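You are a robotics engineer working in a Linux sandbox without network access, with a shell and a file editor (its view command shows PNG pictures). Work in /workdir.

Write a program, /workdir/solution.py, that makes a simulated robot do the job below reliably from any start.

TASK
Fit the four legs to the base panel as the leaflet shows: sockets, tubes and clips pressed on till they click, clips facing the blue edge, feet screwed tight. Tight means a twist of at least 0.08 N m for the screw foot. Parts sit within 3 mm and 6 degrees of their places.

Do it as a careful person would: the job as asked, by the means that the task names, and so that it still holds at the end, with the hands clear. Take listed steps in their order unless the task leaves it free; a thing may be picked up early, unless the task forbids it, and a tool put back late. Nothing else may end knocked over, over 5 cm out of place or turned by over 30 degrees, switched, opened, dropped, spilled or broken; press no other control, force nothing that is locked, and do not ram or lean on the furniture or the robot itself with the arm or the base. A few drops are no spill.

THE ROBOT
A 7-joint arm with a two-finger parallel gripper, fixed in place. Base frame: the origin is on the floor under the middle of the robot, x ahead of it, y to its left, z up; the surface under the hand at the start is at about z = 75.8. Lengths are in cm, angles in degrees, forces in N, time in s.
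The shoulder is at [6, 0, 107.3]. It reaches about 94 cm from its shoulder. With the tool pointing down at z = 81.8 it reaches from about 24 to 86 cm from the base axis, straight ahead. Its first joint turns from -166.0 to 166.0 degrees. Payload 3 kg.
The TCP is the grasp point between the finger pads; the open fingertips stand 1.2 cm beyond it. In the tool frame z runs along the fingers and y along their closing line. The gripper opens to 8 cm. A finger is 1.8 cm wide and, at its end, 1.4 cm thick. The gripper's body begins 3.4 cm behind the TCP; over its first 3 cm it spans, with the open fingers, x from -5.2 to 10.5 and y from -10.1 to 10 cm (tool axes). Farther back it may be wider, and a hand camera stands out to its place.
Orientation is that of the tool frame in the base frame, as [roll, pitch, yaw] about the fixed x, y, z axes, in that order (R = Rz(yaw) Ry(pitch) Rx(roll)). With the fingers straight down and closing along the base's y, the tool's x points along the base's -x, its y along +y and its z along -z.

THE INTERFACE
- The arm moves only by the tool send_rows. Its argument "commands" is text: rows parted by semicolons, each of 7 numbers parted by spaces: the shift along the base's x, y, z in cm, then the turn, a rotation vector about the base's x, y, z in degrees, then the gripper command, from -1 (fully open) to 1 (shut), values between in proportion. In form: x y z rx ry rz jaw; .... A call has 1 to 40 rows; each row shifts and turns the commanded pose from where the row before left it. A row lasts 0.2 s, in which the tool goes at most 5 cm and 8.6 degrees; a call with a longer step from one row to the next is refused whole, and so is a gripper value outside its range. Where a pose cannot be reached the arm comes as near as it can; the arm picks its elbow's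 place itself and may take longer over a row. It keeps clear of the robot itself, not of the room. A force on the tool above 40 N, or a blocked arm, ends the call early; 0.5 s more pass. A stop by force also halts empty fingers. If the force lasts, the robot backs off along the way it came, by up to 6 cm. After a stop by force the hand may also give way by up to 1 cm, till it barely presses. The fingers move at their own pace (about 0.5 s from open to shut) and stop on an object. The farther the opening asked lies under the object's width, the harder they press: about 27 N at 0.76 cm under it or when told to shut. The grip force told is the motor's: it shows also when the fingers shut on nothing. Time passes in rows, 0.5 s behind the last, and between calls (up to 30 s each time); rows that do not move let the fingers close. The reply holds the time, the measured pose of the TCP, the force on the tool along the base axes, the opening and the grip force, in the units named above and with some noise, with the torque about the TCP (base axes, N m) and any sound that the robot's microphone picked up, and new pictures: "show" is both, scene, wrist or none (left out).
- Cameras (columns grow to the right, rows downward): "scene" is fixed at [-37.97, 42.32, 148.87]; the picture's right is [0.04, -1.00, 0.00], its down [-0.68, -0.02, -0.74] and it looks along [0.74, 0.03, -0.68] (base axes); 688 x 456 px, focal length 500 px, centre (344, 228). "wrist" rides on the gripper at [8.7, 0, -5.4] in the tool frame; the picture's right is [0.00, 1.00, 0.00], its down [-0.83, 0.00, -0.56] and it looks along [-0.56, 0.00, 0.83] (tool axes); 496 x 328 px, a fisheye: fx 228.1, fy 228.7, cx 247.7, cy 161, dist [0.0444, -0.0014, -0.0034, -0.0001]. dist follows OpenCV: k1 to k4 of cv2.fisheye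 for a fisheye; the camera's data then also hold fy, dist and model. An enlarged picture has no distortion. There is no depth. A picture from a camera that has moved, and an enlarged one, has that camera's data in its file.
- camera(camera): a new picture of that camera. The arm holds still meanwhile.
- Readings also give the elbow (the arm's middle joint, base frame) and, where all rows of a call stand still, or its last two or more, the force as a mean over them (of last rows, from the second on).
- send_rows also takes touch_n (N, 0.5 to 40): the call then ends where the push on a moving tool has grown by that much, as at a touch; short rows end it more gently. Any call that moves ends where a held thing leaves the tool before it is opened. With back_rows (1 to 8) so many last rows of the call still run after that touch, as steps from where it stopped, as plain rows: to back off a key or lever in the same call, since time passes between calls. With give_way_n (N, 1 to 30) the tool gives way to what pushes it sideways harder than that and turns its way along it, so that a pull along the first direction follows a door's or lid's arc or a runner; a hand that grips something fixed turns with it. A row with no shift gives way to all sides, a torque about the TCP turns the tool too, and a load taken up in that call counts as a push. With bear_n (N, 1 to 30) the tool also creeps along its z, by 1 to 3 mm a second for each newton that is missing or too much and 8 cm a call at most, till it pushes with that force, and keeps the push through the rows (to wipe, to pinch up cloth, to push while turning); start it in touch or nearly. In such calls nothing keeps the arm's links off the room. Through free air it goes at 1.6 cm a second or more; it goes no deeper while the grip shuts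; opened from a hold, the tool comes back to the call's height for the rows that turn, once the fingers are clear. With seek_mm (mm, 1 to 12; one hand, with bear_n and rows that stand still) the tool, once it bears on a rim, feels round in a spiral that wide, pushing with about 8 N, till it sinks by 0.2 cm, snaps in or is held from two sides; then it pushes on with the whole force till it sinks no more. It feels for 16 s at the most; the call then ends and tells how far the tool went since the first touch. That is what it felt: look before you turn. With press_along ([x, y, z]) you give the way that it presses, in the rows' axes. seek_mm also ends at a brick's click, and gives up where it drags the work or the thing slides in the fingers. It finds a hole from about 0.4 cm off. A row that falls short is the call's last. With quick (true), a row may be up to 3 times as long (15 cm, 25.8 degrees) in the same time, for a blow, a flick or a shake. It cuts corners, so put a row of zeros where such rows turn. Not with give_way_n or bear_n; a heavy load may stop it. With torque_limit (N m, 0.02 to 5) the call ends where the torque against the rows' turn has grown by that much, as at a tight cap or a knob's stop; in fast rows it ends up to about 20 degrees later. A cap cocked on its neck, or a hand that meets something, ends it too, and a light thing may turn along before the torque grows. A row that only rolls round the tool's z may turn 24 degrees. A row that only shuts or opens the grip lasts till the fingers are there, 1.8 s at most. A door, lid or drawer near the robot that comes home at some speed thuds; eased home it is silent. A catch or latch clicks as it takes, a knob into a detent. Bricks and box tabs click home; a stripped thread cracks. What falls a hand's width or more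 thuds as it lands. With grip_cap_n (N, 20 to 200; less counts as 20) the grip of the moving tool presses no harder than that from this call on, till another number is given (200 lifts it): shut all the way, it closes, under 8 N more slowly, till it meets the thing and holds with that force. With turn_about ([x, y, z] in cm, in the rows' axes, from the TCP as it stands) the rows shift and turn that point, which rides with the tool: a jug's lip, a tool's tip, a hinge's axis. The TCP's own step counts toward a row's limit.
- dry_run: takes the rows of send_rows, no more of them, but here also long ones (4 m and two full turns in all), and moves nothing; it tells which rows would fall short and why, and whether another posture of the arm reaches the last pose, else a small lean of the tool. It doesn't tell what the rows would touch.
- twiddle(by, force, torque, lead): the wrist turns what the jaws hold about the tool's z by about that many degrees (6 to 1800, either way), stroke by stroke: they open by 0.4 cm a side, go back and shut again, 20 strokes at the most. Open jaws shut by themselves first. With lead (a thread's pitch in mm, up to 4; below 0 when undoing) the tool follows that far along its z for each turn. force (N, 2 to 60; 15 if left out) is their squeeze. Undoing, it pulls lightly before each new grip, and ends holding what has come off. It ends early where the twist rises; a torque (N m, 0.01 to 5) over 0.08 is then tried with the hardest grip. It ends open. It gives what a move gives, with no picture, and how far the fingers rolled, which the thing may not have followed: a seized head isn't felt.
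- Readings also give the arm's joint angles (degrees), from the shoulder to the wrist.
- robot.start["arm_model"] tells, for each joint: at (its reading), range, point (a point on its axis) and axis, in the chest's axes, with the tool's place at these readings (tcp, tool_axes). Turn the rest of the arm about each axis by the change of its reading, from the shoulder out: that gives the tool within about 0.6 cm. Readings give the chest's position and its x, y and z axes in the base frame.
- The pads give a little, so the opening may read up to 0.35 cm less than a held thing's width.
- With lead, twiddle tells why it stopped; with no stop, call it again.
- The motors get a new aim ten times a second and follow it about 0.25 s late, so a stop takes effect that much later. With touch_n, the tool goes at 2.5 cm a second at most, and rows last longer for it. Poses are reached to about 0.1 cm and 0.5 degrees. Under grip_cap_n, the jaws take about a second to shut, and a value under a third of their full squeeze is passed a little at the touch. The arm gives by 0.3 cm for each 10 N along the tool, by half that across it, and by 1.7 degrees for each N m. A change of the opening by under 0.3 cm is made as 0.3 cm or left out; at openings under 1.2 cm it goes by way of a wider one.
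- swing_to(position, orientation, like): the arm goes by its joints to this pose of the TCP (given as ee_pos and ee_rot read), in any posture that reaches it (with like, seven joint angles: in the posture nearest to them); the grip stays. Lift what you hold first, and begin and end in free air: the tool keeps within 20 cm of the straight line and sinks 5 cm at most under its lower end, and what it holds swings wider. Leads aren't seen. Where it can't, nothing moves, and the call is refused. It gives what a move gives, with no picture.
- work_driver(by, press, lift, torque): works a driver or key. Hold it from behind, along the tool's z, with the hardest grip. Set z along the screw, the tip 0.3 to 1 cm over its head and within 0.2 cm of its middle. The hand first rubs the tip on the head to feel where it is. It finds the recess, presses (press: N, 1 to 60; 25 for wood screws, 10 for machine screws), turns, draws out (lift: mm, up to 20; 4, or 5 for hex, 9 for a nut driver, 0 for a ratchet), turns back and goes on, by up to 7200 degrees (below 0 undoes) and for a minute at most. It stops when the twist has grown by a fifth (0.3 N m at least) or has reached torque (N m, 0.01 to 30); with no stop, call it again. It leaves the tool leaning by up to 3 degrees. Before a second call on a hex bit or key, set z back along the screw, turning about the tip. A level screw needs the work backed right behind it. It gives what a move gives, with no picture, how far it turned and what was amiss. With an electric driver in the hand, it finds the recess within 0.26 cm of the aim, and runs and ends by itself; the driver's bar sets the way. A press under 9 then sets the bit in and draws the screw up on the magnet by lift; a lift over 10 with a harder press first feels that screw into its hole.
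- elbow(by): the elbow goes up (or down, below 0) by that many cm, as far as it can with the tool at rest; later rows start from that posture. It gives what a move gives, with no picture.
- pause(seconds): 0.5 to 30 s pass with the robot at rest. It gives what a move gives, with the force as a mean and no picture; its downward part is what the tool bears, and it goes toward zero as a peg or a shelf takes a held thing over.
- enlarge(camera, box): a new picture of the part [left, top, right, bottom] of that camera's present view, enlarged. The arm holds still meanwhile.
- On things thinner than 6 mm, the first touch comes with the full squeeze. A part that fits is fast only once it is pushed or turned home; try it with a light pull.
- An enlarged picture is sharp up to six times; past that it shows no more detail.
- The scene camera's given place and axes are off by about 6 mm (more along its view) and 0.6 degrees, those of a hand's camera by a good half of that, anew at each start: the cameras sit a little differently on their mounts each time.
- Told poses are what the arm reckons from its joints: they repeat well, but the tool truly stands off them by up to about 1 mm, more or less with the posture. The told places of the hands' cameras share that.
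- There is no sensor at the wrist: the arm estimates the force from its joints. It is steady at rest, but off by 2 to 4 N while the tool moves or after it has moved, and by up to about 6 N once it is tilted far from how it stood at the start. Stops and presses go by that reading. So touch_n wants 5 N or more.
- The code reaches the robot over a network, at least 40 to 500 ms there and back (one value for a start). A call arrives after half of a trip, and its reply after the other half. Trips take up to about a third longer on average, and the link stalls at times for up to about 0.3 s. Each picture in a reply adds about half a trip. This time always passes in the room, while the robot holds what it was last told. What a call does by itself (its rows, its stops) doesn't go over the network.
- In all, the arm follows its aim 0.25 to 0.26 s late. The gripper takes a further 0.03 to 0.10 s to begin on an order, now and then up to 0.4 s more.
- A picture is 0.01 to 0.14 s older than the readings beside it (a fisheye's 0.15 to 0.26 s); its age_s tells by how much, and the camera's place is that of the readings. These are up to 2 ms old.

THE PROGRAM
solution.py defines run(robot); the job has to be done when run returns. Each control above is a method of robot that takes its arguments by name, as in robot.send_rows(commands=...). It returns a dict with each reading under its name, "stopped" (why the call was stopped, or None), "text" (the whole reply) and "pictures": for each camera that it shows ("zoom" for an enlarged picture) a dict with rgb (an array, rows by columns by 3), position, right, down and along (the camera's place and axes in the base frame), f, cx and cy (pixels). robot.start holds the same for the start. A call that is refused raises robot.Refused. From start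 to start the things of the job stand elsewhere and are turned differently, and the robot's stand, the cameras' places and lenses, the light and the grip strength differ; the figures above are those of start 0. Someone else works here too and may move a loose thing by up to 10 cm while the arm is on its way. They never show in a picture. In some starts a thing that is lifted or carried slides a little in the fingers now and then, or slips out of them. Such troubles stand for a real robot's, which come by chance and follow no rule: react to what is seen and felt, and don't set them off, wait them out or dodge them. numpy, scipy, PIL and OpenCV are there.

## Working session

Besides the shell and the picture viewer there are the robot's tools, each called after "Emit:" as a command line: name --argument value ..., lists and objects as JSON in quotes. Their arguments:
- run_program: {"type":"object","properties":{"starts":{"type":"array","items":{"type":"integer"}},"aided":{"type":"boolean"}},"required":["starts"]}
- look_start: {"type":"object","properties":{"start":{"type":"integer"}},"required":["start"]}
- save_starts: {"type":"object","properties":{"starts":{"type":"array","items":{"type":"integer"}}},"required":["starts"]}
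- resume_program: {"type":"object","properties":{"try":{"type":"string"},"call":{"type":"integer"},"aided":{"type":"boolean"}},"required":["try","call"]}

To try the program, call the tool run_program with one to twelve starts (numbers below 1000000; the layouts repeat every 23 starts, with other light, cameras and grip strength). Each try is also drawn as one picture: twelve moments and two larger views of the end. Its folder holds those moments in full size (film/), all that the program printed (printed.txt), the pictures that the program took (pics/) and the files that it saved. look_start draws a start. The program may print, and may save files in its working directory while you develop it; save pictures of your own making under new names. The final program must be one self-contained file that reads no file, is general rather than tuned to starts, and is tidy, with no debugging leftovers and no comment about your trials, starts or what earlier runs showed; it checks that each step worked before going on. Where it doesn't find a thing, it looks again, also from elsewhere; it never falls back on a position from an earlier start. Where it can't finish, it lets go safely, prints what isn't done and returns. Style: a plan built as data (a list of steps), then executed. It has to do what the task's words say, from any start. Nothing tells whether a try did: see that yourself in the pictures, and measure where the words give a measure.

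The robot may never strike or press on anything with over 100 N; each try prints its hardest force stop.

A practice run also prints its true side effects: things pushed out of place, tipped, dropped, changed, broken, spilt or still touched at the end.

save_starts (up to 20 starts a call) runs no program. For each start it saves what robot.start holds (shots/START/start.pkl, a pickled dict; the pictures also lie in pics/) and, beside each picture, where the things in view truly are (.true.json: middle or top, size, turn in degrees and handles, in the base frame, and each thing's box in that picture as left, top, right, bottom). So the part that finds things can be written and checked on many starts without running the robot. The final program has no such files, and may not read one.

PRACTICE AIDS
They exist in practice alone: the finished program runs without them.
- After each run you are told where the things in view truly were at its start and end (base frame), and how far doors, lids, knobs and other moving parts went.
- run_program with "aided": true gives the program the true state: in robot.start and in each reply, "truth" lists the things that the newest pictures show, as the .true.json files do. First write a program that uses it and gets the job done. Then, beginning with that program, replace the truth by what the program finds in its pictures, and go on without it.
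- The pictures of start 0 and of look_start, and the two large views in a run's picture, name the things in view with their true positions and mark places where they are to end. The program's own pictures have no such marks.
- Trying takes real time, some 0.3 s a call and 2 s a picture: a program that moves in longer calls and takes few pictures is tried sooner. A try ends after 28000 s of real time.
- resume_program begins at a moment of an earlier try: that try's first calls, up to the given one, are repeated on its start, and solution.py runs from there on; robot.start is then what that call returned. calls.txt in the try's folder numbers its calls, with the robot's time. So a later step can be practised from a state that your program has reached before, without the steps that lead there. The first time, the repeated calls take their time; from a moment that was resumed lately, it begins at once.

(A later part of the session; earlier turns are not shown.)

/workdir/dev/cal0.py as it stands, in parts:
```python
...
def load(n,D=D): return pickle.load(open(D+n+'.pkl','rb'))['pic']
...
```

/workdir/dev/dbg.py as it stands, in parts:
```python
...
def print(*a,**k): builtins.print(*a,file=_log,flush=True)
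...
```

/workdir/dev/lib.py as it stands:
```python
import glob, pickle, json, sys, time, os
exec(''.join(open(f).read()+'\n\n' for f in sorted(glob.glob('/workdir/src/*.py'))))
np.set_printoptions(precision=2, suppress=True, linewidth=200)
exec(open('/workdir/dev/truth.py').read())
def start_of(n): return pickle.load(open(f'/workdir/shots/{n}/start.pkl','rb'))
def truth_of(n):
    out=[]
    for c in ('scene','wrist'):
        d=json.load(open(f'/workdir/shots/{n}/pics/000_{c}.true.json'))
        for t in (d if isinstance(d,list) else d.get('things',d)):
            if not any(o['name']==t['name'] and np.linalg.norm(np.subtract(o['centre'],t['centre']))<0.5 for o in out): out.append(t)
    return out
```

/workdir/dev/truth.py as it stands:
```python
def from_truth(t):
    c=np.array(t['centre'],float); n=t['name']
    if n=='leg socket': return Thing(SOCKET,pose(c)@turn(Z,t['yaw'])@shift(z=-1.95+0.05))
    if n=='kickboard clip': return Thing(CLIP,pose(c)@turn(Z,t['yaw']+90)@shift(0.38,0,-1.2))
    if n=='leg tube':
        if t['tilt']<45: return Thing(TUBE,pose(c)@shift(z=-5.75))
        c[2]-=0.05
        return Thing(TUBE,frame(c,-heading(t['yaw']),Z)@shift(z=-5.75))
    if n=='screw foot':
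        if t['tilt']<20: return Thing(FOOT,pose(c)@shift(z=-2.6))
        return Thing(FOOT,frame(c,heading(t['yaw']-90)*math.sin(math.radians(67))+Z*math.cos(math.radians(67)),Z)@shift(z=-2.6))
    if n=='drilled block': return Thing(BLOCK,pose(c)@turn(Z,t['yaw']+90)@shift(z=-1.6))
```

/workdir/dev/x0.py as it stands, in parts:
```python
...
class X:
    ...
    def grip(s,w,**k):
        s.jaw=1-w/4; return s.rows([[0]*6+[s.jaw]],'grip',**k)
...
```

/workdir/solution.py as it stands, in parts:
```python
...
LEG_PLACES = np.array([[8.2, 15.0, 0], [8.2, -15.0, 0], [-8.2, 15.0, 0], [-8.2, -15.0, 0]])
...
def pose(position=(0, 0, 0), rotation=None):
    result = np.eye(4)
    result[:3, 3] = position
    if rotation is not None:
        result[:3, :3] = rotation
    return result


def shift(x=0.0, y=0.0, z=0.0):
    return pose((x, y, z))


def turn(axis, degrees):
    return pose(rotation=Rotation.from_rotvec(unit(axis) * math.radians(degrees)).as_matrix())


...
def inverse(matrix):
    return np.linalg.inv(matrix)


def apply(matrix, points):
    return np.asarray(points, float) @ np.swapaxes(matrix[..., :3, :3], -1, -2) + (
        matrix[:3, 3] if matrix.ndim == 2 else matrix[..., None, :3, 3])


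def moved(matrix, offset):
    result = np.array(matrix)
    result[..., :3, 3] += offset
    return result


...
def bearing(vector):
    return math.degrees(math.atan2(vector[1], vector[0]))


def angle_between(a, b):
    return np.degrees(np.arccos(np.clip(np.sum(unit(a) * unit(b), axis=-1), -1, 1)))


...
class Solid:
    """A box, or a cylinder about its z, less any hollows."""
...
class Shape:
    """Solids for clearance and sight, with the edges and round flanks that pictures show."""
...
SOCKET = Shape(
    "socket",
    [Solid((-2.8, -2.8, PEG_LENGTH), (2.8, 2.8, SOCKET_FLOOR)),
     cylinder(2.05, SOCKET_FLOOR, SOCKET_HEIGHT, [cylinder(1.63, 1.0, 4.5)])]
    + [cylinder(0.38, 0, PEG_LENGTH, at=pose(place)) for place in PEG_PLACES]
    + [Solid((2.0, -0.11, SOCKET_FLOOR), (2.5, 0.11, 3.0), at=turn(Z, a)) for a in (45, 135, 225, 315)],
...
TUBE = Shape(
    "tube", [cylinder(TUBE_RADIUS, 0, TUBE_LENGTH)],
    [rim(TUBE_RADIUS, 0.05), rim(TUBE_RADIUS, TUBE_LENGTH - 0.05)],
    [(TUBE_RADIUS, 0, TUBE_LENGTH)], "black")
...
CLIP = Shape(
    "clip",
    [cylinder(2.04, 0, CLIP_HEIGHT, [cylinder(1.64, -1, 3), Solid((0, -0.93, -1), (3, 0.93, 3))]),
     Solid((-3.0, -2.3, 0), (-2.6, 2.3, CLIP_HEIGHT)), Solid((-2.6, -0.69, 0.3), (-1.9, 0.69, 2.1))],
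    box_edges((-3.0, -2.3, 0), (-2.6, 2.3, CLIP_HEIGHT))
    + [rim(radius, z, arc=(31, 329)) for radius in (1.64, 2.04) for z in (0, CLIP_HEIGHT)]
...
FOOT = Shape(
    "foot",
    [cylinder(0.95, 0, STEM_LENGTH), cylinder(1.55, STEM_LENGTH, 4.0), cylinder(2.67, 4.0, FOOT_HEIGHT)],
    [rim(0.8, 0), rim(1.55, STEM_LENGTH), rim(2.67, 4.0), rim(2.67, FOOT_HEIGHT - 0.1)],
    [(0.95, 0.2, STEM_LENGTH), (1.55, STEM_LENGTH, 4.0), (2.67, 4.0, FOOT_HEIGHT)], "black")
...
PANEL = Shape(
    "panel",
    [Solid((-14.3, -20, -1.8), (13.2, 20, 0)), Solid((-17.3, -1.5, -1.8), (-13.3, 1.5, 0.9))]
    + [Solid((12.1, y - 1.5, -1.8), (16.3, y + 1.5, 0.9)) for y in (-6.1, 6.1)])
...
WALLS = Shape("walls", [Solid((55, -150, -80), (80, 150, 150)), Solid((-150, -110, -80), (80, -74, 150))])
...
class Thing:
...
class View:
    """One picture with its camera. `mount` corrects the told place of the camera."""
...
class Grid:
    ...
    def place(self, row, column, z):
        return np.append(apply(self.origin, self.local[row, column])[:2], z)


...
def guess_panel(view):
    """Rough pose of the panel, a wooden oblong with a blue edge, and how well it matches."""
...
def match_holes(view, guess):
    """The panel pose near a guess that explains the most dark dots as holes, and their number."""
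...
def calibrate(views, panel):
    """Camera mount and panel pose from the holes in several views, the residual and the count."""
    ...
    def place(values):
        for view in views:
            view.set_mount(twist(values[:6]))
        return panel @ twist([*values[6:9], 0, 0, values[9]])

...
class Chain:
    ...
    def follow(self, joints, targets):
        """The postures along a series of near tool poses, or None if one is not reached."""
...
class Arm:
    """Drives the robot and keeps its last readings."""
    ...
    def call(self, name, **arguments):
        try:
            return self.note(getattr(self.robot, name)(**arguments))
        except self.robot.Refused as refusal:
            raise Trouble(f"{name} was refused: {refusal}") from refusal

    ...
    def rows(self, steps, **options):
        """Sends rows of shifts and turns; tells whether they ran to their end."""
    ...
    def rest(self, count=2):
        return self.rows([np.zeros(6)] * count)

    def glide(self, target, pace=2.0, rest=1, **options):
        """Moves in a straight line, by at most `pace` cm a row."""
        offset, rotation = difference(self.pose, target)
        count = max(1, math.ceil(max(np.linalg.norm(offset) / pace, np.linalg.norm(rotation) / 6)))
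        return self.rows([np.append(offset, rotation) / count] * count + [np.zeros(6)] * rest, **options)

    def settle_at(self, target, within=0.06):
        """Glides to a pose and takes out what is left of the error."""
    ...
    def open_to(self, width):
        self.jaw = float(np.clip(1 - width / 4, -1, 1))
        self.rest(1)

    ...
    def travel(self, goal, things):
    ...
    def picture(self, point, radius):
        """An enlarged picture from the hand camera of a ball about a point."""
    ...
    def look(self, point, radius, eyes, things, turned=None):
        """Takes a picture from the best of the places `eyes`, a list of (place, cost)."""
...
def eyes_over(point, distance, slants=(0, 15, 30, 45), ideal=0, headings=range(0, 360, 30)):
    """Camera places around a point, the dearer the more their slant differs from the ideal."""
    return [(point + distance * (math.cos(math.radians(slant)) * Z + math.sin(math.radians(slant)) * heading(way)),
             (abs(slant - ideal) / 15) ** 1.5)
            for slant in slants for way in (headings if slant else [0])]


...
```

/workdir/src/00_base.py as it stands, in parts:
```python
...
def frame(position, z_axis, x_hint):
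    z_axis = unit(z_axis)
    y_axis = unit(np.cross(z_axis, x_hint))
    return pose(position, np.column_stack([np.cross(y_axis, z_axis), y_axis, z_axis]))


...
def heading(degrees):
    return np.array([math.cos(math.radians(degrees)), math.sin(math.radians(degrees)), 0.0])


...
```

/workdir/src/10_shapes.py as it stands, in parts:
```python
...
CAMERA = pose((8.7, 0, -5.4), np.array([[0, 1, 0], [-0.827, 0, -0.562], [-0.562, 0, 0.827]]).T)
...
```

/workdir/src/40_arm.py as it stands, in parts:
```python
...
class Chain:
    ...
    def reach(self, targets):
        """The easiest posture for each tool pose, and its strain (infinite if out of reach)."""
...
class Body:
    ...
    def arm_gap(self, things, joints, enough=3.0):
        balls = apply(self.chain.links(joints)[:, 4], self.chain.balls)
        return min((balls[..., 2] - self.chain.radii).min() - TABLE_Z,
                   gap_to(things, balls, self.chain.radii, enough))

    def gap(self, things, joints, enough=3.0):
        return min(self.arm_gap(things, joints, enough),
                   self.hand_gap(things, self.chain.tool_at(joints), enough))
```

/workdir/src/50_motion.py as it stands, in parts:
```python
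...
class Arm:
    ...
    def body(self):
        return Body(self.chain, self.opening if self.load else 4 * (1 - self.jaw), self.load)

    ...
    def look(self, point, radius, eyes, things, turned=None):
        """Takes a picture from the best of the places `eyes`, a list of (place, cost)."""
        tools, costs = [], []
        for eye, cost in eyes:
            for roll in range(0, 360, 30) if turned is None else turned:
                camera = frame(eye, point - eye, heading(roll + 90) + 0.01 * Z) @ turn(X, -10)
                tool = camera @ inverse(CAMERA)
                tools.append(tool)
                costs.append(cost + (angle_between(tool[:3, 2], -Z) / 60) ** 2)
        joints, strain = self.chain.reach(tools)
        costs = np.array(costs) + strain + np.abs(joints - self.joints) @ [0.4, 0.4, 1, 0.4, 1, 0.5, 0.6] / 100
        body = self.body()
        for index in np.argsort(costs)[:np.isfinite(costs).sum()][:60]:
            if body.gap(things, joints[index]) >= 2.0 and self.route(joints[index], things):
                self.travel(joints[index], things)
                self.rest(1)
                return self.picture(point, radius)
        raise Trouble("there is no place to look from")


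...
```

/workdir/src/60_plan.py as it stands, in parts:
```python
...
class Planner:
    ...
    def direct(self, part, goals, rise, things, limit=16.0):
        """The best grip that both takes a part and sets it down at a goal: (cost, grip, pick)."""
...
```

```bash
cd /workdir && cat > dev/e6.py <<'EOF'
def calib(arm,robot):
    panel,sc=guess_panel(View(robot.start['pictures']['scene']))
    keep=Thing(Shape('zone',[Solid((20,-28,-2),(55,32,32)),Solid((-21,-65,-2),(30,65,12))]),panel)
    things=[keep,Thing(WALLS,panel)]
    b=bearing(panel[:3,0]); views=[]
    for u,v,h,slant,roll in((-3,0,34,0,180),(0,0,32,20,90),(0,0,32,20,270),(-3,0,34,20,0)):
        p=apply(panel,[u,v,0])
        views.append(arm.look(p,22,eyes_over(p,h,(slant,),slant,[b+roll+k for k in(0,30,-30,180)] ),things,[b+roll+k for k in (-20,0,20)]))
        if len(views)==1: panel,n=match_holes(views[0],panel)
    arm.mount,panel,res,used=calibrate(views,panel); print('cal',arm.mount[:3,3],res,used,panel[:3,3],bearing(panel[:3,0]))
    return panel
def tr(robot,name,near):
    r=robot.camera(camera='wrist'); l=[t for t in r['truth'] if name in t['name']]
    l.sort(key=lambda t:np.linalg.norm(np.array(t['centre'])-near)); print('  TRUTH',[(t['centre'],t['yaw'],t['tilt']) for t in l[:1]],'want',np.round(near,2))
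def run(robot):
    arm=Arm(robot); pl=Planner(arm.chain)
    things=[t for t in map(from_truth,robot.start['truth']) if t]
    panel=calib(arm,robot)
    things+=[Thing(PANEL,panel),Thing(WALLS,panel),Thing(Shape('zone',[Solid((24,-28,-2),(55,32,32))]),panel)]
    leg=2
    for shape,z,yaws,rise in ((SOCKET,-1.1,range(0,360,90),2.5),(TUBE,0.4,range(0,360,15),4),(CLIP,2.8,(0,),10.5),(FOOT,9.3,range(0,360,30),4)):
        goals=np.array([panel@pose(LEG_PLACES[leg]+z*Z)@turn(Z,a) for a in yaws])
        opts=[(pl.direct(p,goals,rise,[t for t in things if t is not p]),p) for p in things if p.shape is shape]
        (cost,grip,pick,place),p=min([o for o in opts if o[0]],key=lambda o:o[0][0])
        others=[t for t in things if t is not p]
        print('==',shape.name,p.middle,grip.kind,cost)
        arm.open_to(pick.opening)
        pre=pick.tool@shift(z=-APPROACH)
        arm.travel(arm.chain.follow(pick.joints,[pick.tool@shift(z=-3),pre])[-1],things)
        arm.settle_at(pre); arm.picture(p.middle,8 if shape is TUBE else 5)
        arm.glide(pick.tool,pace=1.0,touch_n=10); arm.settle_at(pick.tool)
        arm.open_to(0); arm.load=Thing(shape,inverse(grip.pose))
        arm.glide(moved(arm.pose,3.5*Z),pace=1.0)
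        above=moved(place.tool,rise*Z)
        arm.travel(arm.chain.follow(place.joints,[moved(place.tool,rise/2*Z),above])[-1],others)
        arm.settle_at(above); mid=apply(moved(goals[place.index],rise*Z),shape.middle)
        arm.picture(mid-(4*Z if shape is TUBE else 0),7); tr(robot,shape.name,mid)
        arm.glide(moved(place.tool,-0.3*Z),pace=0.4,touch_n=6); print('  touch at',arm.pose[2,3]-place.tool[2,3])
        arm.rest(3)
        if shape is not FOOT:
            for k in range(16):
                n=len(arm.sounds); arm.rows([[0,0,-0.2,0,0,0],[0]*6,[0]*6]); 
                if len(arm.sounds)>n or arm.force[2]>30: break
            print('  end at',arm.pose[2,3]-place.tool[2,3])
            arm.rows([[0,0,0.03*max(arm.force[2],0),0,0,0],[0]*6,[0]*6])
        mid=apply(goals[place.index],shape.middle)
        arm.picture(mid,7); tr(robot,shape.name,mid)
        if shape is FOOT:
            for k in range(3):
                r=arm.call('twiddle',by=720,force=15,torque=0.12,lead=2.5); tr(robot,shape.name,mid)
        arm.open_to(place.opening); arm.load=None
        arm.glide(arm.pose@shift(z=-APPROACH),pace=1.0)
        arm.picture(mid,7); tr(robot,shape.name,mid)
        p.pose=goals[place.index]; p.fitted=True
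EOF
cat src/*.py dev/dbg.py dev/truth.py dev/e6.py > solution.py
```

```text
(no output)
```

Emit:
run_program --starts '[1]' --aided true

```text
start 1: the program crashed; ended at 0 s after 0 calls; force stops 0; side effects: none; picture: runs/009_start1/film.png
truly, at the start (base frame, cm): leg socket middle [41.3, 52.6, 75.9], turned 52.0 degrees; leg socket middle [41.1, -47.0, 75.9], turned 178.0 degrees; leg socket middle [43.3, 27.3, 75.9], turned -43.0 degrees; leg socket middle [71.8, -41.2, 75.9], turned -106.0 degrees; leg tube middle [69.7, 24.0, 75.6], turned 104.0 degrees; leg tube middle [68.5, -10.1, 75.6], turned 41.0 degrees; leg tube middle [56.1, 26.0, 75.6], turned 161.0 degrees; leg tube middle [51.3, -26.3, 75.6], turned -118.0 degrees; kickboard clip middle [69.7, 7.6, 75.2], turned -60.0 degrees; kickboard clip middle [62.8, -24.9, 75.2], turned 23.0 degrees; screw foot middle [50.1, 51.5, 76.6], turned 103.0 degrees; screw foot middle [34.1, -23.0, 76.6], turned 19.0 degrees; screw foot middle [58.7, 48.2, 76.6], turned 133.0 degrees; screw foot middle [55.3, -50.0, 76.6], turned 114.0 degrees; drilled block middle [47.5, 38.5, 75.6], turned -90.0 degrees
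truly, at the end (base frame, cm): leg socket middle [41.3, 52.6, 75.9], turned 52.0 degrees; leg socket middle [41.1, -47.0, 75.9], turned 178.0 degrees; leg socket middle [43.3, 27.3, 75.9], turned -43.0 degrees; leg socket middle [71.8, -41.2, 75.9], turned -106.0 degrees; leg tube middle [69.7, 24.0, 75.6], turned 104.0 degrees; leg tube middle [68.5, -10.1, 75.6], turned 41.0 degrees; leg tube middle [56.1, 26.0, 75.6], turned 161.0 degrees; leg tube middle [51.3, -26.3, 75.6], turned -118.0 degrees; kickboard clip middle [69.7, 7.6, 75.2], turned -60.0 degrees; kickboard clip middle [62.8, -24.9, 75.2], turned 23.0 degrees; screw foot middle [50.1, 51.5, 76.6], turned 103.0 degrees; screw foot middle [34.1, -23.0, 76.6], turned 19.0 degrees; screw foot middle [58.7, 48.2, 76.6], turned 133.0 degrees; screw foot middle [55.3, -50.0, 76.6], turned 114.0 degrees; drilled block middle [47.5, 38.5, 75.6], turned -90.0 degrees
Traceback (most recent call last):
  File "solution.py", line 974, in run
    panel=calib(arm,robot)
  File "solution.py", line 964, in calib
    views.append(arm.look(p,22,eyes_over(p,h,(slant,),slant,[b+roll+k for k in(0,30,-30,180)] ),things,[b+roll+k for k in (-20,0,20)]))
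                 ~~~~~~~~^^^^^^^^^^^^^^^^^^^^^^^^^^^^^^^^^^^^^^^^^^^^^^^^^^^^^^^^^^^^^^^^^^^^^^^^^^^^^^^^^^^^^^^^^^^^^^^^^^^^^^^^^^^^^
  File "solution.py", line 770, in look
    raise Trouble("there is no place to look from")
<run_path>.Trouble: there is no place to look from
```

```bash
cd /workdir && cd $(dev/last) && pwd && sed -n '/^cal/,$p' log.txt | cut -c1-260
```

```text
/workdir/runs/009_start1
```

```bash
cd /workdir && cat > /tmp/t.py <<'EOF'
exec(open('/workdir/dev/lib.py').read())
class R: pass
r=R(); r.start=start_of(1); arm=Arm(r)
panel,sc=guess_panel(View(r.start['pictures']['scene'])); print(panel[:3,3],bearing(panel[:3,0]),arm.pose[:3,3],arm.joints)
keep=Thing(Shape('zone',[Solid((20,-28,-2),(55,32,32)),Solid((-21,-65,-2),(30,65,12))]),panel)
things=[keep,Thing(WALLS,panel)]
b=bearing(panel[:3,0]); p=apply(panel,[-3,0,0]); body=arm.body()
print(body.gap(things,arm.joints))
for roll in range(0,360,45):
    eye=p+34*Z
    tool=frame(eye,p-eye,heading(roll+90)+0.01*Z)@turn(X,-10)@inverse(CAMERA)
    j,s=arm.chain.reach([tool]); print(roll,tool[:3,3],tool[:3,2],j,s,body.gap(things,j[0]),body.arm_gap(things,j[0]))
EOF
python3 /tmp/t.py
```

```text
[49.   2.5 75.8] 0.0 [ 46.98   8.42 103.3 ] [ 10.7 -19.8   0.8 145.7   0.5  54.   11.3]
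3.0
0 [ 51.72   2.5  101.31] [-0.41  0.   -0.91] [[  2.66   2.83   0.02 121.22   1.12  80.13   2.26]] [0.] 3.0 3.0
45 [ 50.05   6.55 101.31] [-0.29 -0.29 -0.91] [[ 13.68  -1.51  -0.12 127.16 -12.75  75.67 -25.95]] [0.01] 3.0 3.0
90 [ 46.     8.22 101.31] [-0.   -0.41 -0.91] [[ 19.39 -14.84   0.93 143.8  -25.44  62.35 -55.53]] [0.05] 3.0 3.0
135 [ 41.95   6.55 101.31] [ 0.29 -0.29 -0.91] [[ 14.53 -33.45   2.21 163.59 -30.57  41.99 -96.93]] [0.91] 3.0 3.0
180 [ 40.28   2.5  101.31] [ 0.41 -0.   -0.91] [[0. 0. 0. 0. 0. 0. 0.]] [inf] -12.504620990404584 3.0
225 [ 41.95  -1.55 101.31] [ 0.29  0.29 -0.91] [[-15.74 -36.34   8.7  165.58  38.15  41.7   99.88]] [1.36] 3.0 3.0
270 [ 46.    -3.22 101.31] [ 0.    0.41 -0.91] [[-12.17 -17.58  -1.28 146.94  27.1   59.55  60.88]] [0.06] 3.0 3.0
315 [ 50.05  -1.55 101.31] [-0.29  0.29 -0.91] [[ -7.93  -3.09   0.07 129.27  14.92  74.06  30.45]] [0.02] 3.0 3.0
```

```bash
cd /workdir && python3 - <<'EOF'
s=open('src/50_motion.py').read()
s=s.replace('''            for roll in range(0, 360, 30) if turned is None else turned:
''','''            for roll in range(0, 360, 30):
''').replace('''                costs.append(cost + (angle_between(tool[:3, 2], -Z) / 60) ** 2)
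''','''                off = 0 if turned is None else angle_between(heading(roll), heading(turned))
                costs.append(cost + (angle_between(tool[:3, 2], -Z) / 60) ** 2 + (off / 25) ** 2)
''')
open('src/50_motion.py','w').write(s)
s=open('dev/e6.py').read()
s=s.replace("[b+roll+k for k in (-20,0,20)]","b+roll")
open('dev/e6.py','w').write(s)
EOF
cat src/*.py dev/dbg.py dev/truth.py dev/e6.py > solution.py
```

```text
(no output)
```

Emit:
run_program --starts '[1]' --aided true

```text
start 1: the program ran to its end; ended at 312 s after 160 calls; force stops 0; side effects: none; picture: runs/010_start1/film.png
truly, at the start (base frame, cm): leg socket middle [41.3, 52.6, 75.9], turned 52.0 degrees; leg socket middle [41.1, -47.0, 75.9], turned 178.0 degrees; leg socket middle [43.3, 27.3, 75.9], turned -43.0 degrees; leg socket middle [71.8, -41.2, 75.9], turned -106.0 degrees; leg tube middle [69.7, 24.0, 75.6], turned 104.0 degrees; leg tube middle [68.5, -10.1, 75.6], turned 41.0 degrees; leg tube middle [56.1, 26.0, 75.6], turned 161.0 degrees; leg tube middle [51.3, -26.3, 75.6], turned -118.0 degrees; kickboard clip middle [69.7, 7.6, 75.2], turned -60.0 degrees; kickboard clip middle [62.8, -24.9, 75.2], turned 23.0 degrees; screw foot middle [50.1, 51.5, 76.6], turned 103.0 degrees; screw foot middle [34.1, -23.0, 76.6], turned 19.0 degrees; screw foot middle [58.7, 48.2, 76.6], turned 133.0 degrees; screw foot middle [55.3, -50.0, 76.6], turned 114.0 degrees; drilled block middle [47.5, 38.5, 75.6], turned -90.0 degrees
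truly, at the end (base frame, cm): leg socket middle [41.3, 52.6, 75.9], turned 52.0 degrees; leg socket middle [41.8, 15.0, 76.7], turned -180.0 degrees; leg socket middle [71.8, -41.2, 75.9], turned -106.0 degrees; leg tube middle [69.7, 24.0, 75.6], turned 104.0 degrees; leg tube middle [68.5, -10.1, 75.6], turned 41.0 degrees; leg tube middle [56.1, 26.0, 75.6], turned 161.0 degrees; leg tube middle [41.8, 15.1, 82.1], turned 44.0 degrees; kickboard clip middle [69.7, 7.6, 75.2], turned -60.0 degrees; kickboard clip middle [41.2, 14.9, 80.0], turned -78.0 degrees; screw foot middle [41.8, 15.1, 87.7], turned -103.0 degrees; screw foot middle [34.1, -23.0, 76.6], turned 19.0 degrees; screw foot middle [58.7, 48.2, 76.6], turned 133.0 degrees; drilled block middle [47.5, 38.5, 75.6], turned -90.0 degrees
solution.py:992: UserWarning: Gimbal lock detected. Setting third angle to zero since it is not possible to uniquely determine all angles.
  arm.travel(arm.chain.follow(place.joints,[moved(place.tool,rise/2*Z),above])[-1],others)
```

```bash
cd /workdir && cd $(dev/last) && pwd && sed -n '/^cal/,$p' log.txt | cut -c1-260
```

```text
/workdir/runs/010_start1
cal [ 0.12 -0.36  0.4 ] 0.16162274204207255 4 [50.03 -0.07 75.41] -0.6028182296374482
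== socket [43.3  27.3  75.95] (3.25, 0, 0, 0) 0.11131757052921767
    14 send_ 21.3 [43.61, 0.08, 101.77] [-179.9, -4.2, 179.8] F [0.4, 0.6, 0.9] w 6.09   
    15 swing 24.6 [43.32, 27.29, 83.25] [179.9, 0.0, -42.8] F [1.2, -0.2, 0.8] w 6.09 dq 4.8  
    16 send_ 25.9 [43.32, 27.29, 83.24] [179.9, 0.0, -42.9] F [1.4, -0.4, 0.6] w 6.09   
    17 picture [43.3 27.3 76. ] 5
    18 send_ 29.3 [43.28, 27.34, 77.26] [179.9, 0.0, -43.4] F [2.6, 2.9, -0.1] w 6.09  {'touch_n': 10} 
    19 send_ 30.6 [43.29, 27.26, 77.24] [-179.6, -0.2, -42.9] F [2.0, 2.8, -0.2] w 6.09   
    20 send_ 31.7 [43.29, 27.26, 77.23] [-179.6, -0.2, -42.9] F [1.9, 2.8, 0.0] w 4.09   
    21 send_ 33.3 [43.27, 27.24, 80.76] [-179.6, -0.2, -42.9] F [1.5, 0.6, -0.3] w 4.09   
    22 swing 34.5 [43.27, 27.16, 86.79] [-179.7, -0.1, -42.9] F [2.0, 1.5, -0.6] w 4.09 dq 0.5  
    23 swing 38.3 [41.92, 15.04, 80.04] [-180.0, 0.1, 179.3] F [0.8, -0.1, -0.1] w 4.09 dq 0.6  
    24 send_ 39.5 [42.04, 14.99, 80.06] [-180.0, 0.1, 179.4] F [0.4, -0.4, -0.2] w 4.09   
    25 send_ 40.8 [42.04, 14.99, 80.06] [-180.0, 0.1, 179.4] F [0.4, -0.4, -0.3] w 4.09   
    26 send_ 42.1 [41.95, 15.04, 80.06] [-179.9, -0.4, 179.4] F [1.2, -0.2, 0.5] w 4.09   
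    27 picture [42.  15.  78.8] 7
  TRUTH [([41.8, 15.2, 78.8], 180.0, 0)] want [41.98 15.02 78.76]
    28 send_ 44.2 [41.97, 14.99, 78.95] [-179.9, 0.1, 179.4] F [1.8, -1.5, 0.0] w 4.09  {'touch_n': 6} stopped in row 5: the force on the tool changed by as much as was asked
  touch at 1.388278260621334
    29 send_ 45.4 [41.96, 14.99, 78.95] [-179.9, 0.1, 179.4] F [1.8, -1.6, 0.2] w 4.09   
    30 send_ 46.7 [41.97, 15.0, 78.84] [-179.9, 0.0, 179.2] F [-0.1, -1.2, 3.6] w 4.09   
    31 send_ 48.0 [41.96, 15.01, 78.68] [-179.9, 0.0, 179.2] F [-0.1, -0.8, 6.1] w 4.09   
    32 send_ 49.2 [41.97, 15.0, 78.55] [-180.0, 0.0, 179.2] F [-0.7, -0.7, 6.8] w 4.09   
    33 send_ 50.5 [41.98, 14.99, 78.48] [-180.0, 0.0, 179.1] F [-1.9, -0.9, 11.0] w 4.09   
    34 send_ 51.7 [41.98, 15.02, 78.41] [-179.8, 0.1, 179.1] F [-1.8, -3.6, 14.1] w 4.09   
    35 send_ 53.0 [41.99, 15.01, 78.3] [-179.8, 0.0, 179.1] F [-2.8, -3.6, 17.4] w 4.09   
    36 send_ 54.3 [41.97, 14.98, 78.03] [-179.8, 0.0, 179.1] F [-3.0, -3.5, 17.2] w 4.09   
    37 send_ 55.5 [41.97, 14.96, 78.0] [180.0, 0.2, 179.1] F [-4.4, -5.0, 22.0] w 4.09   heard: snap
  end at 0.43827826062133113
    38 send_ 56.8 [41.96, 14.97, 78.01] [180.0, 0.2, 179.2] F [0.9, -2.6, 3.0] w 4.09   
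    39 picture [42.  15.  76.3] 7
  TRUTH [([41.8, 15.0, 76.7], -180.0, 2)] want [41.98 15.02 76.26]
    40 send_ 58.1 [41.91, 15.08, 77.99] [-179.9, 0.1, 179.7] F [-0.5, 0.1, 2.3] w 6.09   
    41 send_ 60.4 [41.93, 15.04, 83.99] [-180.0, 0.1, 179.7] F [0.2, 0.9, -1.0] w 6.09   
    42 picture [42.  15.  76.3] 7
  TRUTH [([41.8, 15.0, 76.7], 180.0, 2)] want [41.98 15.02 76.26]
== tube [ 51.3  -26.3   75.55] (9.2, 0, 90, np.int64(0)) 1.4983865423316531
    43 send_ 68.3 [41.93, 15.04, 83.99] [-180.0, 0.1, 179.7] F [0.2, 1.1, -1.0] w 5.1   
    44 swing 70.2 [51.89, -1.49, 83.09] [-179.8, 0.2, 120.8] F [0.0, 2.6, 0.4] w 5.1 dq 0.4  
    45 swing 72.0 [52.91, -23.29, 81.54] [-179.9, 0.0, 61.9] F [0.0, 3.7, 1.0] w 5.1 dq 0.6  
    46 send_ 73.3 [52.91, -23.25, 81.57] [180.0, 0.0, 62.0] F [-0.1, 3.6, 0.8] w 5.1   
    47 picture [ 51.3 -26.3  75.6] 8
    48 send_ 76.8 [52.94, -23.23, 75.57] [180.0, 0.0, 62.0] F [0.6, 3.6, 1.8] w 5.1  {'touch_n': 10} 
    49 send_ 78.1 [52.95, -23.23, 75.5] [180.0, 0.0, 62.0] F [0.8, 3.4, 1.7] w 5.1   
    50 send_ 79.3 [52.93, -23.23, 75.61] [180.0, 0.0, 62.0] F [1.2, 3.1, 1.8] w 5.1   
    51 send_ 80.6 [52.85, -23.27, 75.5] [180.0, 0.0, 62.0] F [1.4, 3.8, 1.8] w 5.1   
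    52 send_ 82.2 [52.85, -23.27, 75.49] [180.0, 0.0, 62.0] F [1.5, 3.8, 1.8] w 3.04   
    53 send_ 83.8 [52.85, -23.28, 79.05] [180.0, 0.0, 62.0] F [2.3, 1.7, -0.6] w 3.04   
    54 swing 85.4 [52.87, -23.26, 92.01] [180.0, -0.1, 62.0] F [0.7, 0.1, -0.2] w 3.04 dq 0.9  
    55 swing 87.9 [49.5, -1.1, 104.37] [-143.2, -28.5, 138.6] F [1.3, 1.4, 0.0] w 3.04 dq 0.5  
    56 swing 90.7 [41.99, 15.01, 102.08] [-140.7, -89.8, -174.9] F [0.3, -2.3, 0.7] w 3.04 dq 0.7  
    57 swing 91.9 [41.96, 15.02, 89.09] [49.2, -90.0, -4.9] F [0.6, -1.2, 2.4] w 3.04 dq 1.0  
    58 send_ 94.0 [41.95, 15.03, 88.87] [144.5, -90.0, -100.3] F [1.0, -1.8, 2.8] w 3.04   
    59 send_ 95.2 [42.03, 15.01, 89.09] [-153.9, -90.0, -161.7] F [0.6, -2.2, 1.7] w 3.04   
    60 send_ 96.5 [42.03, 15.01, 88.97] [-151.4, -90.0, -164.2] F [0.5, -2.0, 1.9] w 3.04   
    61 picture [42.  15.  81.6] 7
  TRUTH [([42.1, 15.1, 85.5], 44.0, 0)] want [41.98 15.02 85.56]
    62 send_ 98.8 [41.97, 15.02, 87.56] [-11.9, -90.0, 56.4] F [0.9, -0.7, 1.9] w 3.04  {'touch_n': 6} stopped in row 6: the force on the tool changed by as much as was asked
  touch at 2.5482782606213306
    63 send_ 100.1 [41.97, 15.02, 87.55] [-37.1, -90.0, 81.7] F [1.0, -0.5, 2.2] w 3.04   
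    64 send_ 101.3 [41.94, 15.01, 87.34] [113.0, -90.0, -68.3] F [1.0, 0.0, 2.3] w 3.04   
    65 send_ 102.6 [41.96, 15.04, 87.12] [-36.9, -90.0, 81.6] F [0.6, 0.4, 2.4] w 3.04   
    66 send_ 103.9 [41.95, 15.03, 86.97] [32.7, -90.0, 11.7] F [1.1, 0.4, 2.8] w 3.04   
    67 send_ 105.2 [41.97, 15.04, 86.78] [-149.5, -90.0, -166.1] F [0.8, -0.5, 2.5] w 3.04   
    68 send_ 106.4 [41.95, 15.03, 86.53] [-136.7, -90.0, -178.9] F [0.3, -0.9, 3.0] w 3.04   
    69 send_ 107.7 [41.96, 15.05, 86.33] [-146.1, -90.0, -169.4] F [-0.6, -1.2, 2.8] w 3.04   
    70 send_ 109.0 [41.97, 15.04, 86.16] [-18.6, -90.0, 63.6] F [0.2, -1.6, 2.4] w 3.04   
    71 send_ 110.2 [41.96, 15.02, 85.93] [-136.7, -90.0, -178.7] F [-0.2, -1.8, 2.5] w 3.04   
    72 send_ 111.5 [41.95, 15.03, 85.77] [87.8, -90.0, -43.4] F [-0.3, -2.0, 3.4] w 3.04   
    73 send_ 112.8 [41.99, 15.01, 85.76] [69.1, -89.8, -24.6] F [-1.4, -1.1, 10.0] w 3.04   
    74 send_ 114.0 [41.98, 15.02, 85.73] [-160.1, -90.0, -155.5] F [-0.6, -1.9, 16.2] w 3.04   
    75 send_ 115.3 [41.91, 14.96, 85.59] [45.9, -90.0, -1.5] F [-2.4, -3.0, 19.4] w 3.04   heard: snap
  end at 0.5782782606213317
    76 send_ 116.5 [41.9, 14.93, 85.61] [86.8, -89.9, -42.4] F [-2.4, -3.6, 0.8] w 3.04   
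    77 picture [42.  15.  81.6] 7
  TRUTH [([41.9, 15.0, 82.1], 44.0, 1)] want [41.98 15.02 81.56]
    78 send_ 118.1 [42.0, 14.99, 85.71] [68.9, -89.8, -23.9] F [-0.2, -2.0, 2.1] w 5.13   
    79 send_ 120.2 [46.21, 19.27, 85.72] [73.1, -89.8, -28.1] F [-1.1, -2.2, 3.2] w 5.13   
    80 picture [42.  15.  81.6] 7
  TRUTH [([41.9, 15.0, 82.1], 44.0, 1)] want [41.98 15.02 81.56]
== clip [ 62.84 -24.99  75.2 ] (1.8, 90, 40, 1.5) 5.835755633224071
    81 send_ 125.6 [46.22, 19.26, 85.73] [70.9, -89.8, -26.4] F [-1.4, -2.4, 3.0] w 6.73   
    82 swing 127.2 [46.23, 19.25, 107.8] [111.8, -89.8, -67.3] F [0.2, -2.4, 1.0] w 6.73 dq 0.3  
    83 swing 129.1 [51.24, 12.13, 110.89] [-174.4, -61.5, -173.9] F [1.2, -1.7, 0.9] w 6.73 dq 0.6  
    84 swing 130.9 [56.38, 6.04, 121.42] [177.5, -44.3, 147.0] F [0.4, 1.1, -0.5] w 6.73 dq 2.8  
    85 swing 132.7 [64.18, -6.08, 112.98] [173.1, -43.3, 92.6] F [0.7, 1.2, 2.0] w 6.73 dq 3.8  
    86 swing 134.6 [57.94, -27.23, 102.33] [180.0, -40.1, 23.1] F [1.5, 2.0, 1.2] w 6.73 dq 4.3  
    87 swing 136.5 [58.04, -27.13, 80.48] [179.8, -40.0, 23.2] F [0.4, 2.3, 1.4] w 6.73 dq 2.4  
    88 send_ 137.8 [57.9, -27.28, 80.34] [179.9, -39.9, 23.1] F [0.4, 1.5, 1.4] w 6.73   
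    89 send_ 139.0 [57.98, -27.23, 80.37] [-179.5, -40.0, 22.7] F [0.0, 0.7, 0.7] w 6.73   
    90 picture [ 62.8 -25.   75.2] 5
    91 send_ 142.6 [61.48, -25.73, 75.82] [179.9, -39.9, 23.1] F [-0.2, 2.5, 3.1] w 6.73  {'touch_n': 10} 
    92 send_ 143.8 [61.48, -25.73, 75.82] [179.9, -39.9, 23.1] F [-0.2, 2.5, 3.2] w 6.73   
    93 send_ 145.4 [61.5, -25.72, 75.84] [179.8, -40.1, 22.9] F [-0.8, 2.4, 2.4] w 4.73   
    94 send_ 147.1 [61.46, -25.66, 79.3] [179.9, -40.1, 22.9] F [0.0, 1.6, -1.4] w 4.73   
    95 swing 149.4 [61.48, -25.57, 101.37] [-179.9, -40.0, 23.0] F [0.0, 2.1, -0.8] w 4.73 dq 3.1  
    96 swing 151.2 [64.48, -5.22, 110.86] [164.9, -21.9, 101.6] F [1.6, -0.9, 0.3] w 4.73 dq 1.9  
    97 swing 153.2 [55.05, 8.0, 123.19] [177.4, -9.8, 159.9] F [-0.3, 1.1, -0.4] w 4.73 dq 0.6  
    98 swing 154.9 [47.61, 13.47, 116.87] [-170.7, -19.8, -148.9] F [2.0, 0.1, 0.1] w 4.73 dq 0.4  
    99 swing 156.7 [41.33, 16.54, 112.51] [-179.9, -39.9, -90.6] F [0.8, 0.1, 2.8] w 4.73 dq 1.8  
    100 swing 158.2 [41.4, 16.56, 90.52] [179.9, -40.0, -90.5] F [-1.1, 0.7, 2.7] w 4.73 dq 3.5  
    101 send_ 159.5 [41.4, 16.54, 90.53] [179.9, -40.1, -90.5] F [-1.2, 0.6, 2.7] w 4.73   
    102 picture [41.5 15.  89.9] 7
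  TRUTH [([41.4, 15.4, 89.8], -91.0, 0)] want [41.5  15.02 89.91]
    103 send_ 161.5 [41.36, 16.44, 89.59] [179.8, -40.1, -90.5] F [0.4, -0.5, 1.1] w 4.73  {'touch_n': 6} stopped in row 4: the force on the tool changed by as much as was asked
  touch at 9.578278260621346
    104 send_ 162.8 [41.37, 16.47, 89.61] [179.9, -40.1, -90.5] F [0.6, -0.5, 1.0] w 4.73   
    105 send_ 164.1 [41.38, 16.44, 89.49] [179.9, -40.3, -90.5] F [0.4, -0.8, 3.8] w 4.73   
    106 send_ 165.3 [41.39, 16.46, 89.42] [-180.0, -40.5, -90.6] F [-0.2, -1.9, 9.0] w 4.73   
    107 send_ 166.6 [41.41, 16.51, 89.32] [179.8, -40.5, -90.5] F [-0.8, -2.0, 10.7] w 4.7   
    108 send_ 167.8 [41.42, 16.54, 89.16] [-180.0, -40.6, -90.6] F [-1.0, -2.4, 12.5] w 4.7   
    109 send_ 169.1 [41.38, 16.46, 88.63] [179.9, -40.1, -90.5] F [0.1, -1.2, 1.7] w 4.7   
    110 send_ 170.4 [41.38, 16.43, 88.39] [179.9, -40.1, -90.5] F [-0.1, -1.4, 1.8] w 4.7   
    111 send_ 171.6 [41.39, 16.46, 88.27] [180.0, -40.1, -90.6] F [-0.6, -1.6, 5.0] w 4.7   
    112 send_ 172.9 [41.39, 16.47, 88.27] [-179.9, -40.1, -90.7] F [-1.9, -2.6, 11.4] w 4.7   
    113 send_ 174.1 [41.38, 16.48, 88.25] [-179.9, -40.1, -90.8] F [-3.4, -3.8, 17.4] w 4.7   
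    114 send_ 175.4 [41.36, 16.5, 88.24] [-179.8, -40.2, -91.0] F [-4.3, -4.4, 20.8] w 4.7   
    115 send_ 176.7 [41.34, 16.5, 88.25] [-179.6, -40.2, -91.1] F [-5.9, -5.4, 27.0] w 4.7   
    116 send_ 177.9 [41.28, 16.56, 88.18] [-179.8, -40.3, -91.0] F [-8.4, -6.2, 33.2] w 4.73   
  end at 8.16827826062135
    117 send_ 179.2 [41.29, 16.51, 88.19] [179.9, -39.9, -90.6] F [-0.9, 1.0, 2.4] w 4.7   
    118 picture [41.5 15.  79.4] 7
  TRUTH [([41.3, 15.2, 87.7], -91.0, 8)] want [41.5  15.02 79.41]
    119 send_ 180.8 [41.34, 16.48, 88.2] [179.9, -39.9, -90.6] F [-0.2, 0.1, 1.4] w 6.81   
    120 send_ 182.8 [41.45, 20.31, 92.84] [179.9, -39.9, -90.5] F [-1.0, -0.2, -0.3] w 6.81   
    121 picture [41.5 15.  79.4] 7
  TRUTH [([41.2, 14.9, 80.0], -78.0, 0)] want [41.5  15.02 79.41]
== foot [50.1 51.5 76.6] (4.7, 0, 0, 0) 0.012127308542441706
    122 send_ 186.3 [41.44, 20.33, 92.83] [179.9, -39.9, -90.6] F [-1.2, -0.2, -0.2] w 7.31   
    123 swing 189.4 [50.09, 51.55, 84.74] [-179.9, -0.1, -9.9] F [0.4, 1.3, 0.4] w 7.31 dq 0.6  
    124 send_ 190.7 [50.11, 51.48, 84.69] [-180.0, 0.0, -10.0] F [0.9, 1.7, 0.6] w 7.31   
    125 picture [50.1 51.5 76.6] 5
    126 send_ 194.2 [50.13, 51.45, 78.67] [-180.0, 0.0, -10.0] F [0.9, 0.3, 1.0] w 7.31  {'touch_n': 10} 
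    127 send_ 195.5 [50.07, 51.55, 78.67] [-180.0, 0.0, -10.0] F [0.7, 0.1, 0.4] w 7.31   
    128 send_ 196.7 [50.13, 51.44, 78.67] [-180.0, 0.0, -10.0] F [0.8, 0.7, 0.1] w 7.31   
    129 send_ 198.0 [50.08, 51.54, 78.77] [-180.0, 0.0, -10.0] F [0.9, 0.9, -0.1] w 7.31   
    130 send_ 199.6 [50.08, 51.54, 78.76] [-180.0, 0.0, -10.0] F [0.9, 1.0, -0.1] w 5.31   
    131 send_ 201.2 [50.08, 51.52, 82.21] [-180.0, 0.0, -10.0] F [1.8, 0.8, -1.8] w 5.31   
    132 swing 204.4 [50.82, 32.56, 95.1] [-179.9, 0.0, -115.0] F [0.7, 2.2, 0.1] w 5.31 dq 0.8  
    133 swing 207.4 [42.03, 14.97, 99.41] [179.8, -0.2, 139.5] F [-0.3, 2.8, 0.1] w 5.31 dq 0.4  
    134 swing 208.6 [42.01, 15.02, 93.41] [179.9, -0.1, 139.6] F [-0.4, 1.2, -0.7] w 5.31 dq 0.5  
    135 send_ 209.8 [41.97, 15.0, 93.4] [-180.0, 0.1, 139.2] F [-0.1, 1.5, -0.4] w 5.31   
    136 picture [42.  15.  91.3] 7
  TRUTH [([41.8, 15.1, 91.2], -108.0, 0)] want [41.98 15.02 91.31]
    137 send_ 212.6 [41.91, 14.99, 90.79] [-179.8, 0.1, 139.2] F [-1.4, 0.7, 2.7] w 5.28  {'touch_n': 6} stopped in row 8: the force on the tool changed by as much as was asked
  touch at 1.378278260621343
    138 send_ 213.9 [41.91, 14.99, 90.79] [-179.8, 0.1, 139.2] F [-1.4, 0.6, 1.3] w 5.28   
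    139 picture [42.  15.  87.3] 7
  TRUTH [([41.8, 15.1, 88.6], -108.0, 0)] want [41.98 15.02 87.31]
    140 twidd 261.6 [41.84, 15.0, 90.13] [-179.9, 0.4, 138.4] F [0.4, -0.8, 0.8] w 6.81  {'by': 720, 'force': 15, 'torque': 0.12, 'lead': 2.5} fingers rolled: 720.0|strokes: 5
  TRUTH [([41.8, 15.1, 88.0], -108.0, 0)] want [41.98 15.02 87.31]
    141 twidd 296.1 [41.79, 15.04, 89.82] [-179.6, 0.3, -158.9] F [0.6, 2.3, 0.8] w 6.79  {'by': 720, 'force': 15, 'torque': 0.12, 'lead': 2.5} fingers rolled: 352.0|strokes: 4|stopped: the twist at the wrist rose to the torque asked for
  TRUTH [([41.8, 15.1, 87.7], -98.0, 1)] want [41.98 15.02 87.31]
    142 twidd 307.9 [41.79, 15.04, 89.82] [-179.6, 0.4, -162.4] F [0.5, 1.4, -0.9] w 6.76  {'by': 720, 'force': 15, 'torque': 0.12, 'lead': 2.5} fingers rolled: 2.0|strokes: 2|stopped: the twist at the wrist rose to the torque asked for
  TRUTH [([41.8, 15.1, 87.7], -103.0, 1)] want [41.98 15.02 87.31]
    143 send_ 309.3 [41.79, 15.04, 89.82] [-179.6, 0.4, -162.4] F [0.5, 1.4, -0.9] w 7.28   
    144 send_ 311.5 [41.77, 15.05, 95.85] [-179.6, 0.4, -162.4] F [0.5, 1.0, -1.0] w 7.28   
    145 picture [42.  15.  87.3] 7
  TRUTH [([41.8, 15.1, 87.7], -103.0, 1)] want [41.98 15.02 87.31]
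```

```bash
cd /workdir
cat > dev/vm.py <<'EOF'
import sys,pickle,numpy as np,cv2
# vm.py out cols size dir n1 n2 ...
out,cols,size,d=sys.argv[1],int(sys.argv[2]),int(sys.argv[3]),sys.argv[4]
ims=[]
for n in sys.argv[5:]:
    a=pickle.load(open('%s/v%03d.pkl'%(d,int(n)),'rb'))['rgb']; s=size/max(a.shape[:2]); a=cv2.resize(a,None,fx=s,fy=s,interpolation=cv2.INTER_AREA)
    b=np.zeros((size,size,3),np.uint8); b[:a.shape[0],:a.shape[1]]=a[:size,:size]; cv2.putText(b,n,(4,16),0,0.55,(255,255,0),1); ims.append(b)
while len(ims)%cols: ims.append(np.zeros_like(ims[0]))
cv2.imwrite(out,np.vstack([np.hstack(ims[i:i+cols]) for i in range(0,len(ims),cols)])[...,::-1])
EOF
python3 dev/vm.py /tmp/m.png 4 380 runs/010_start1 17 27 47 61 77 90 102 118 121 125 136 145
```

```text
(no output)
```

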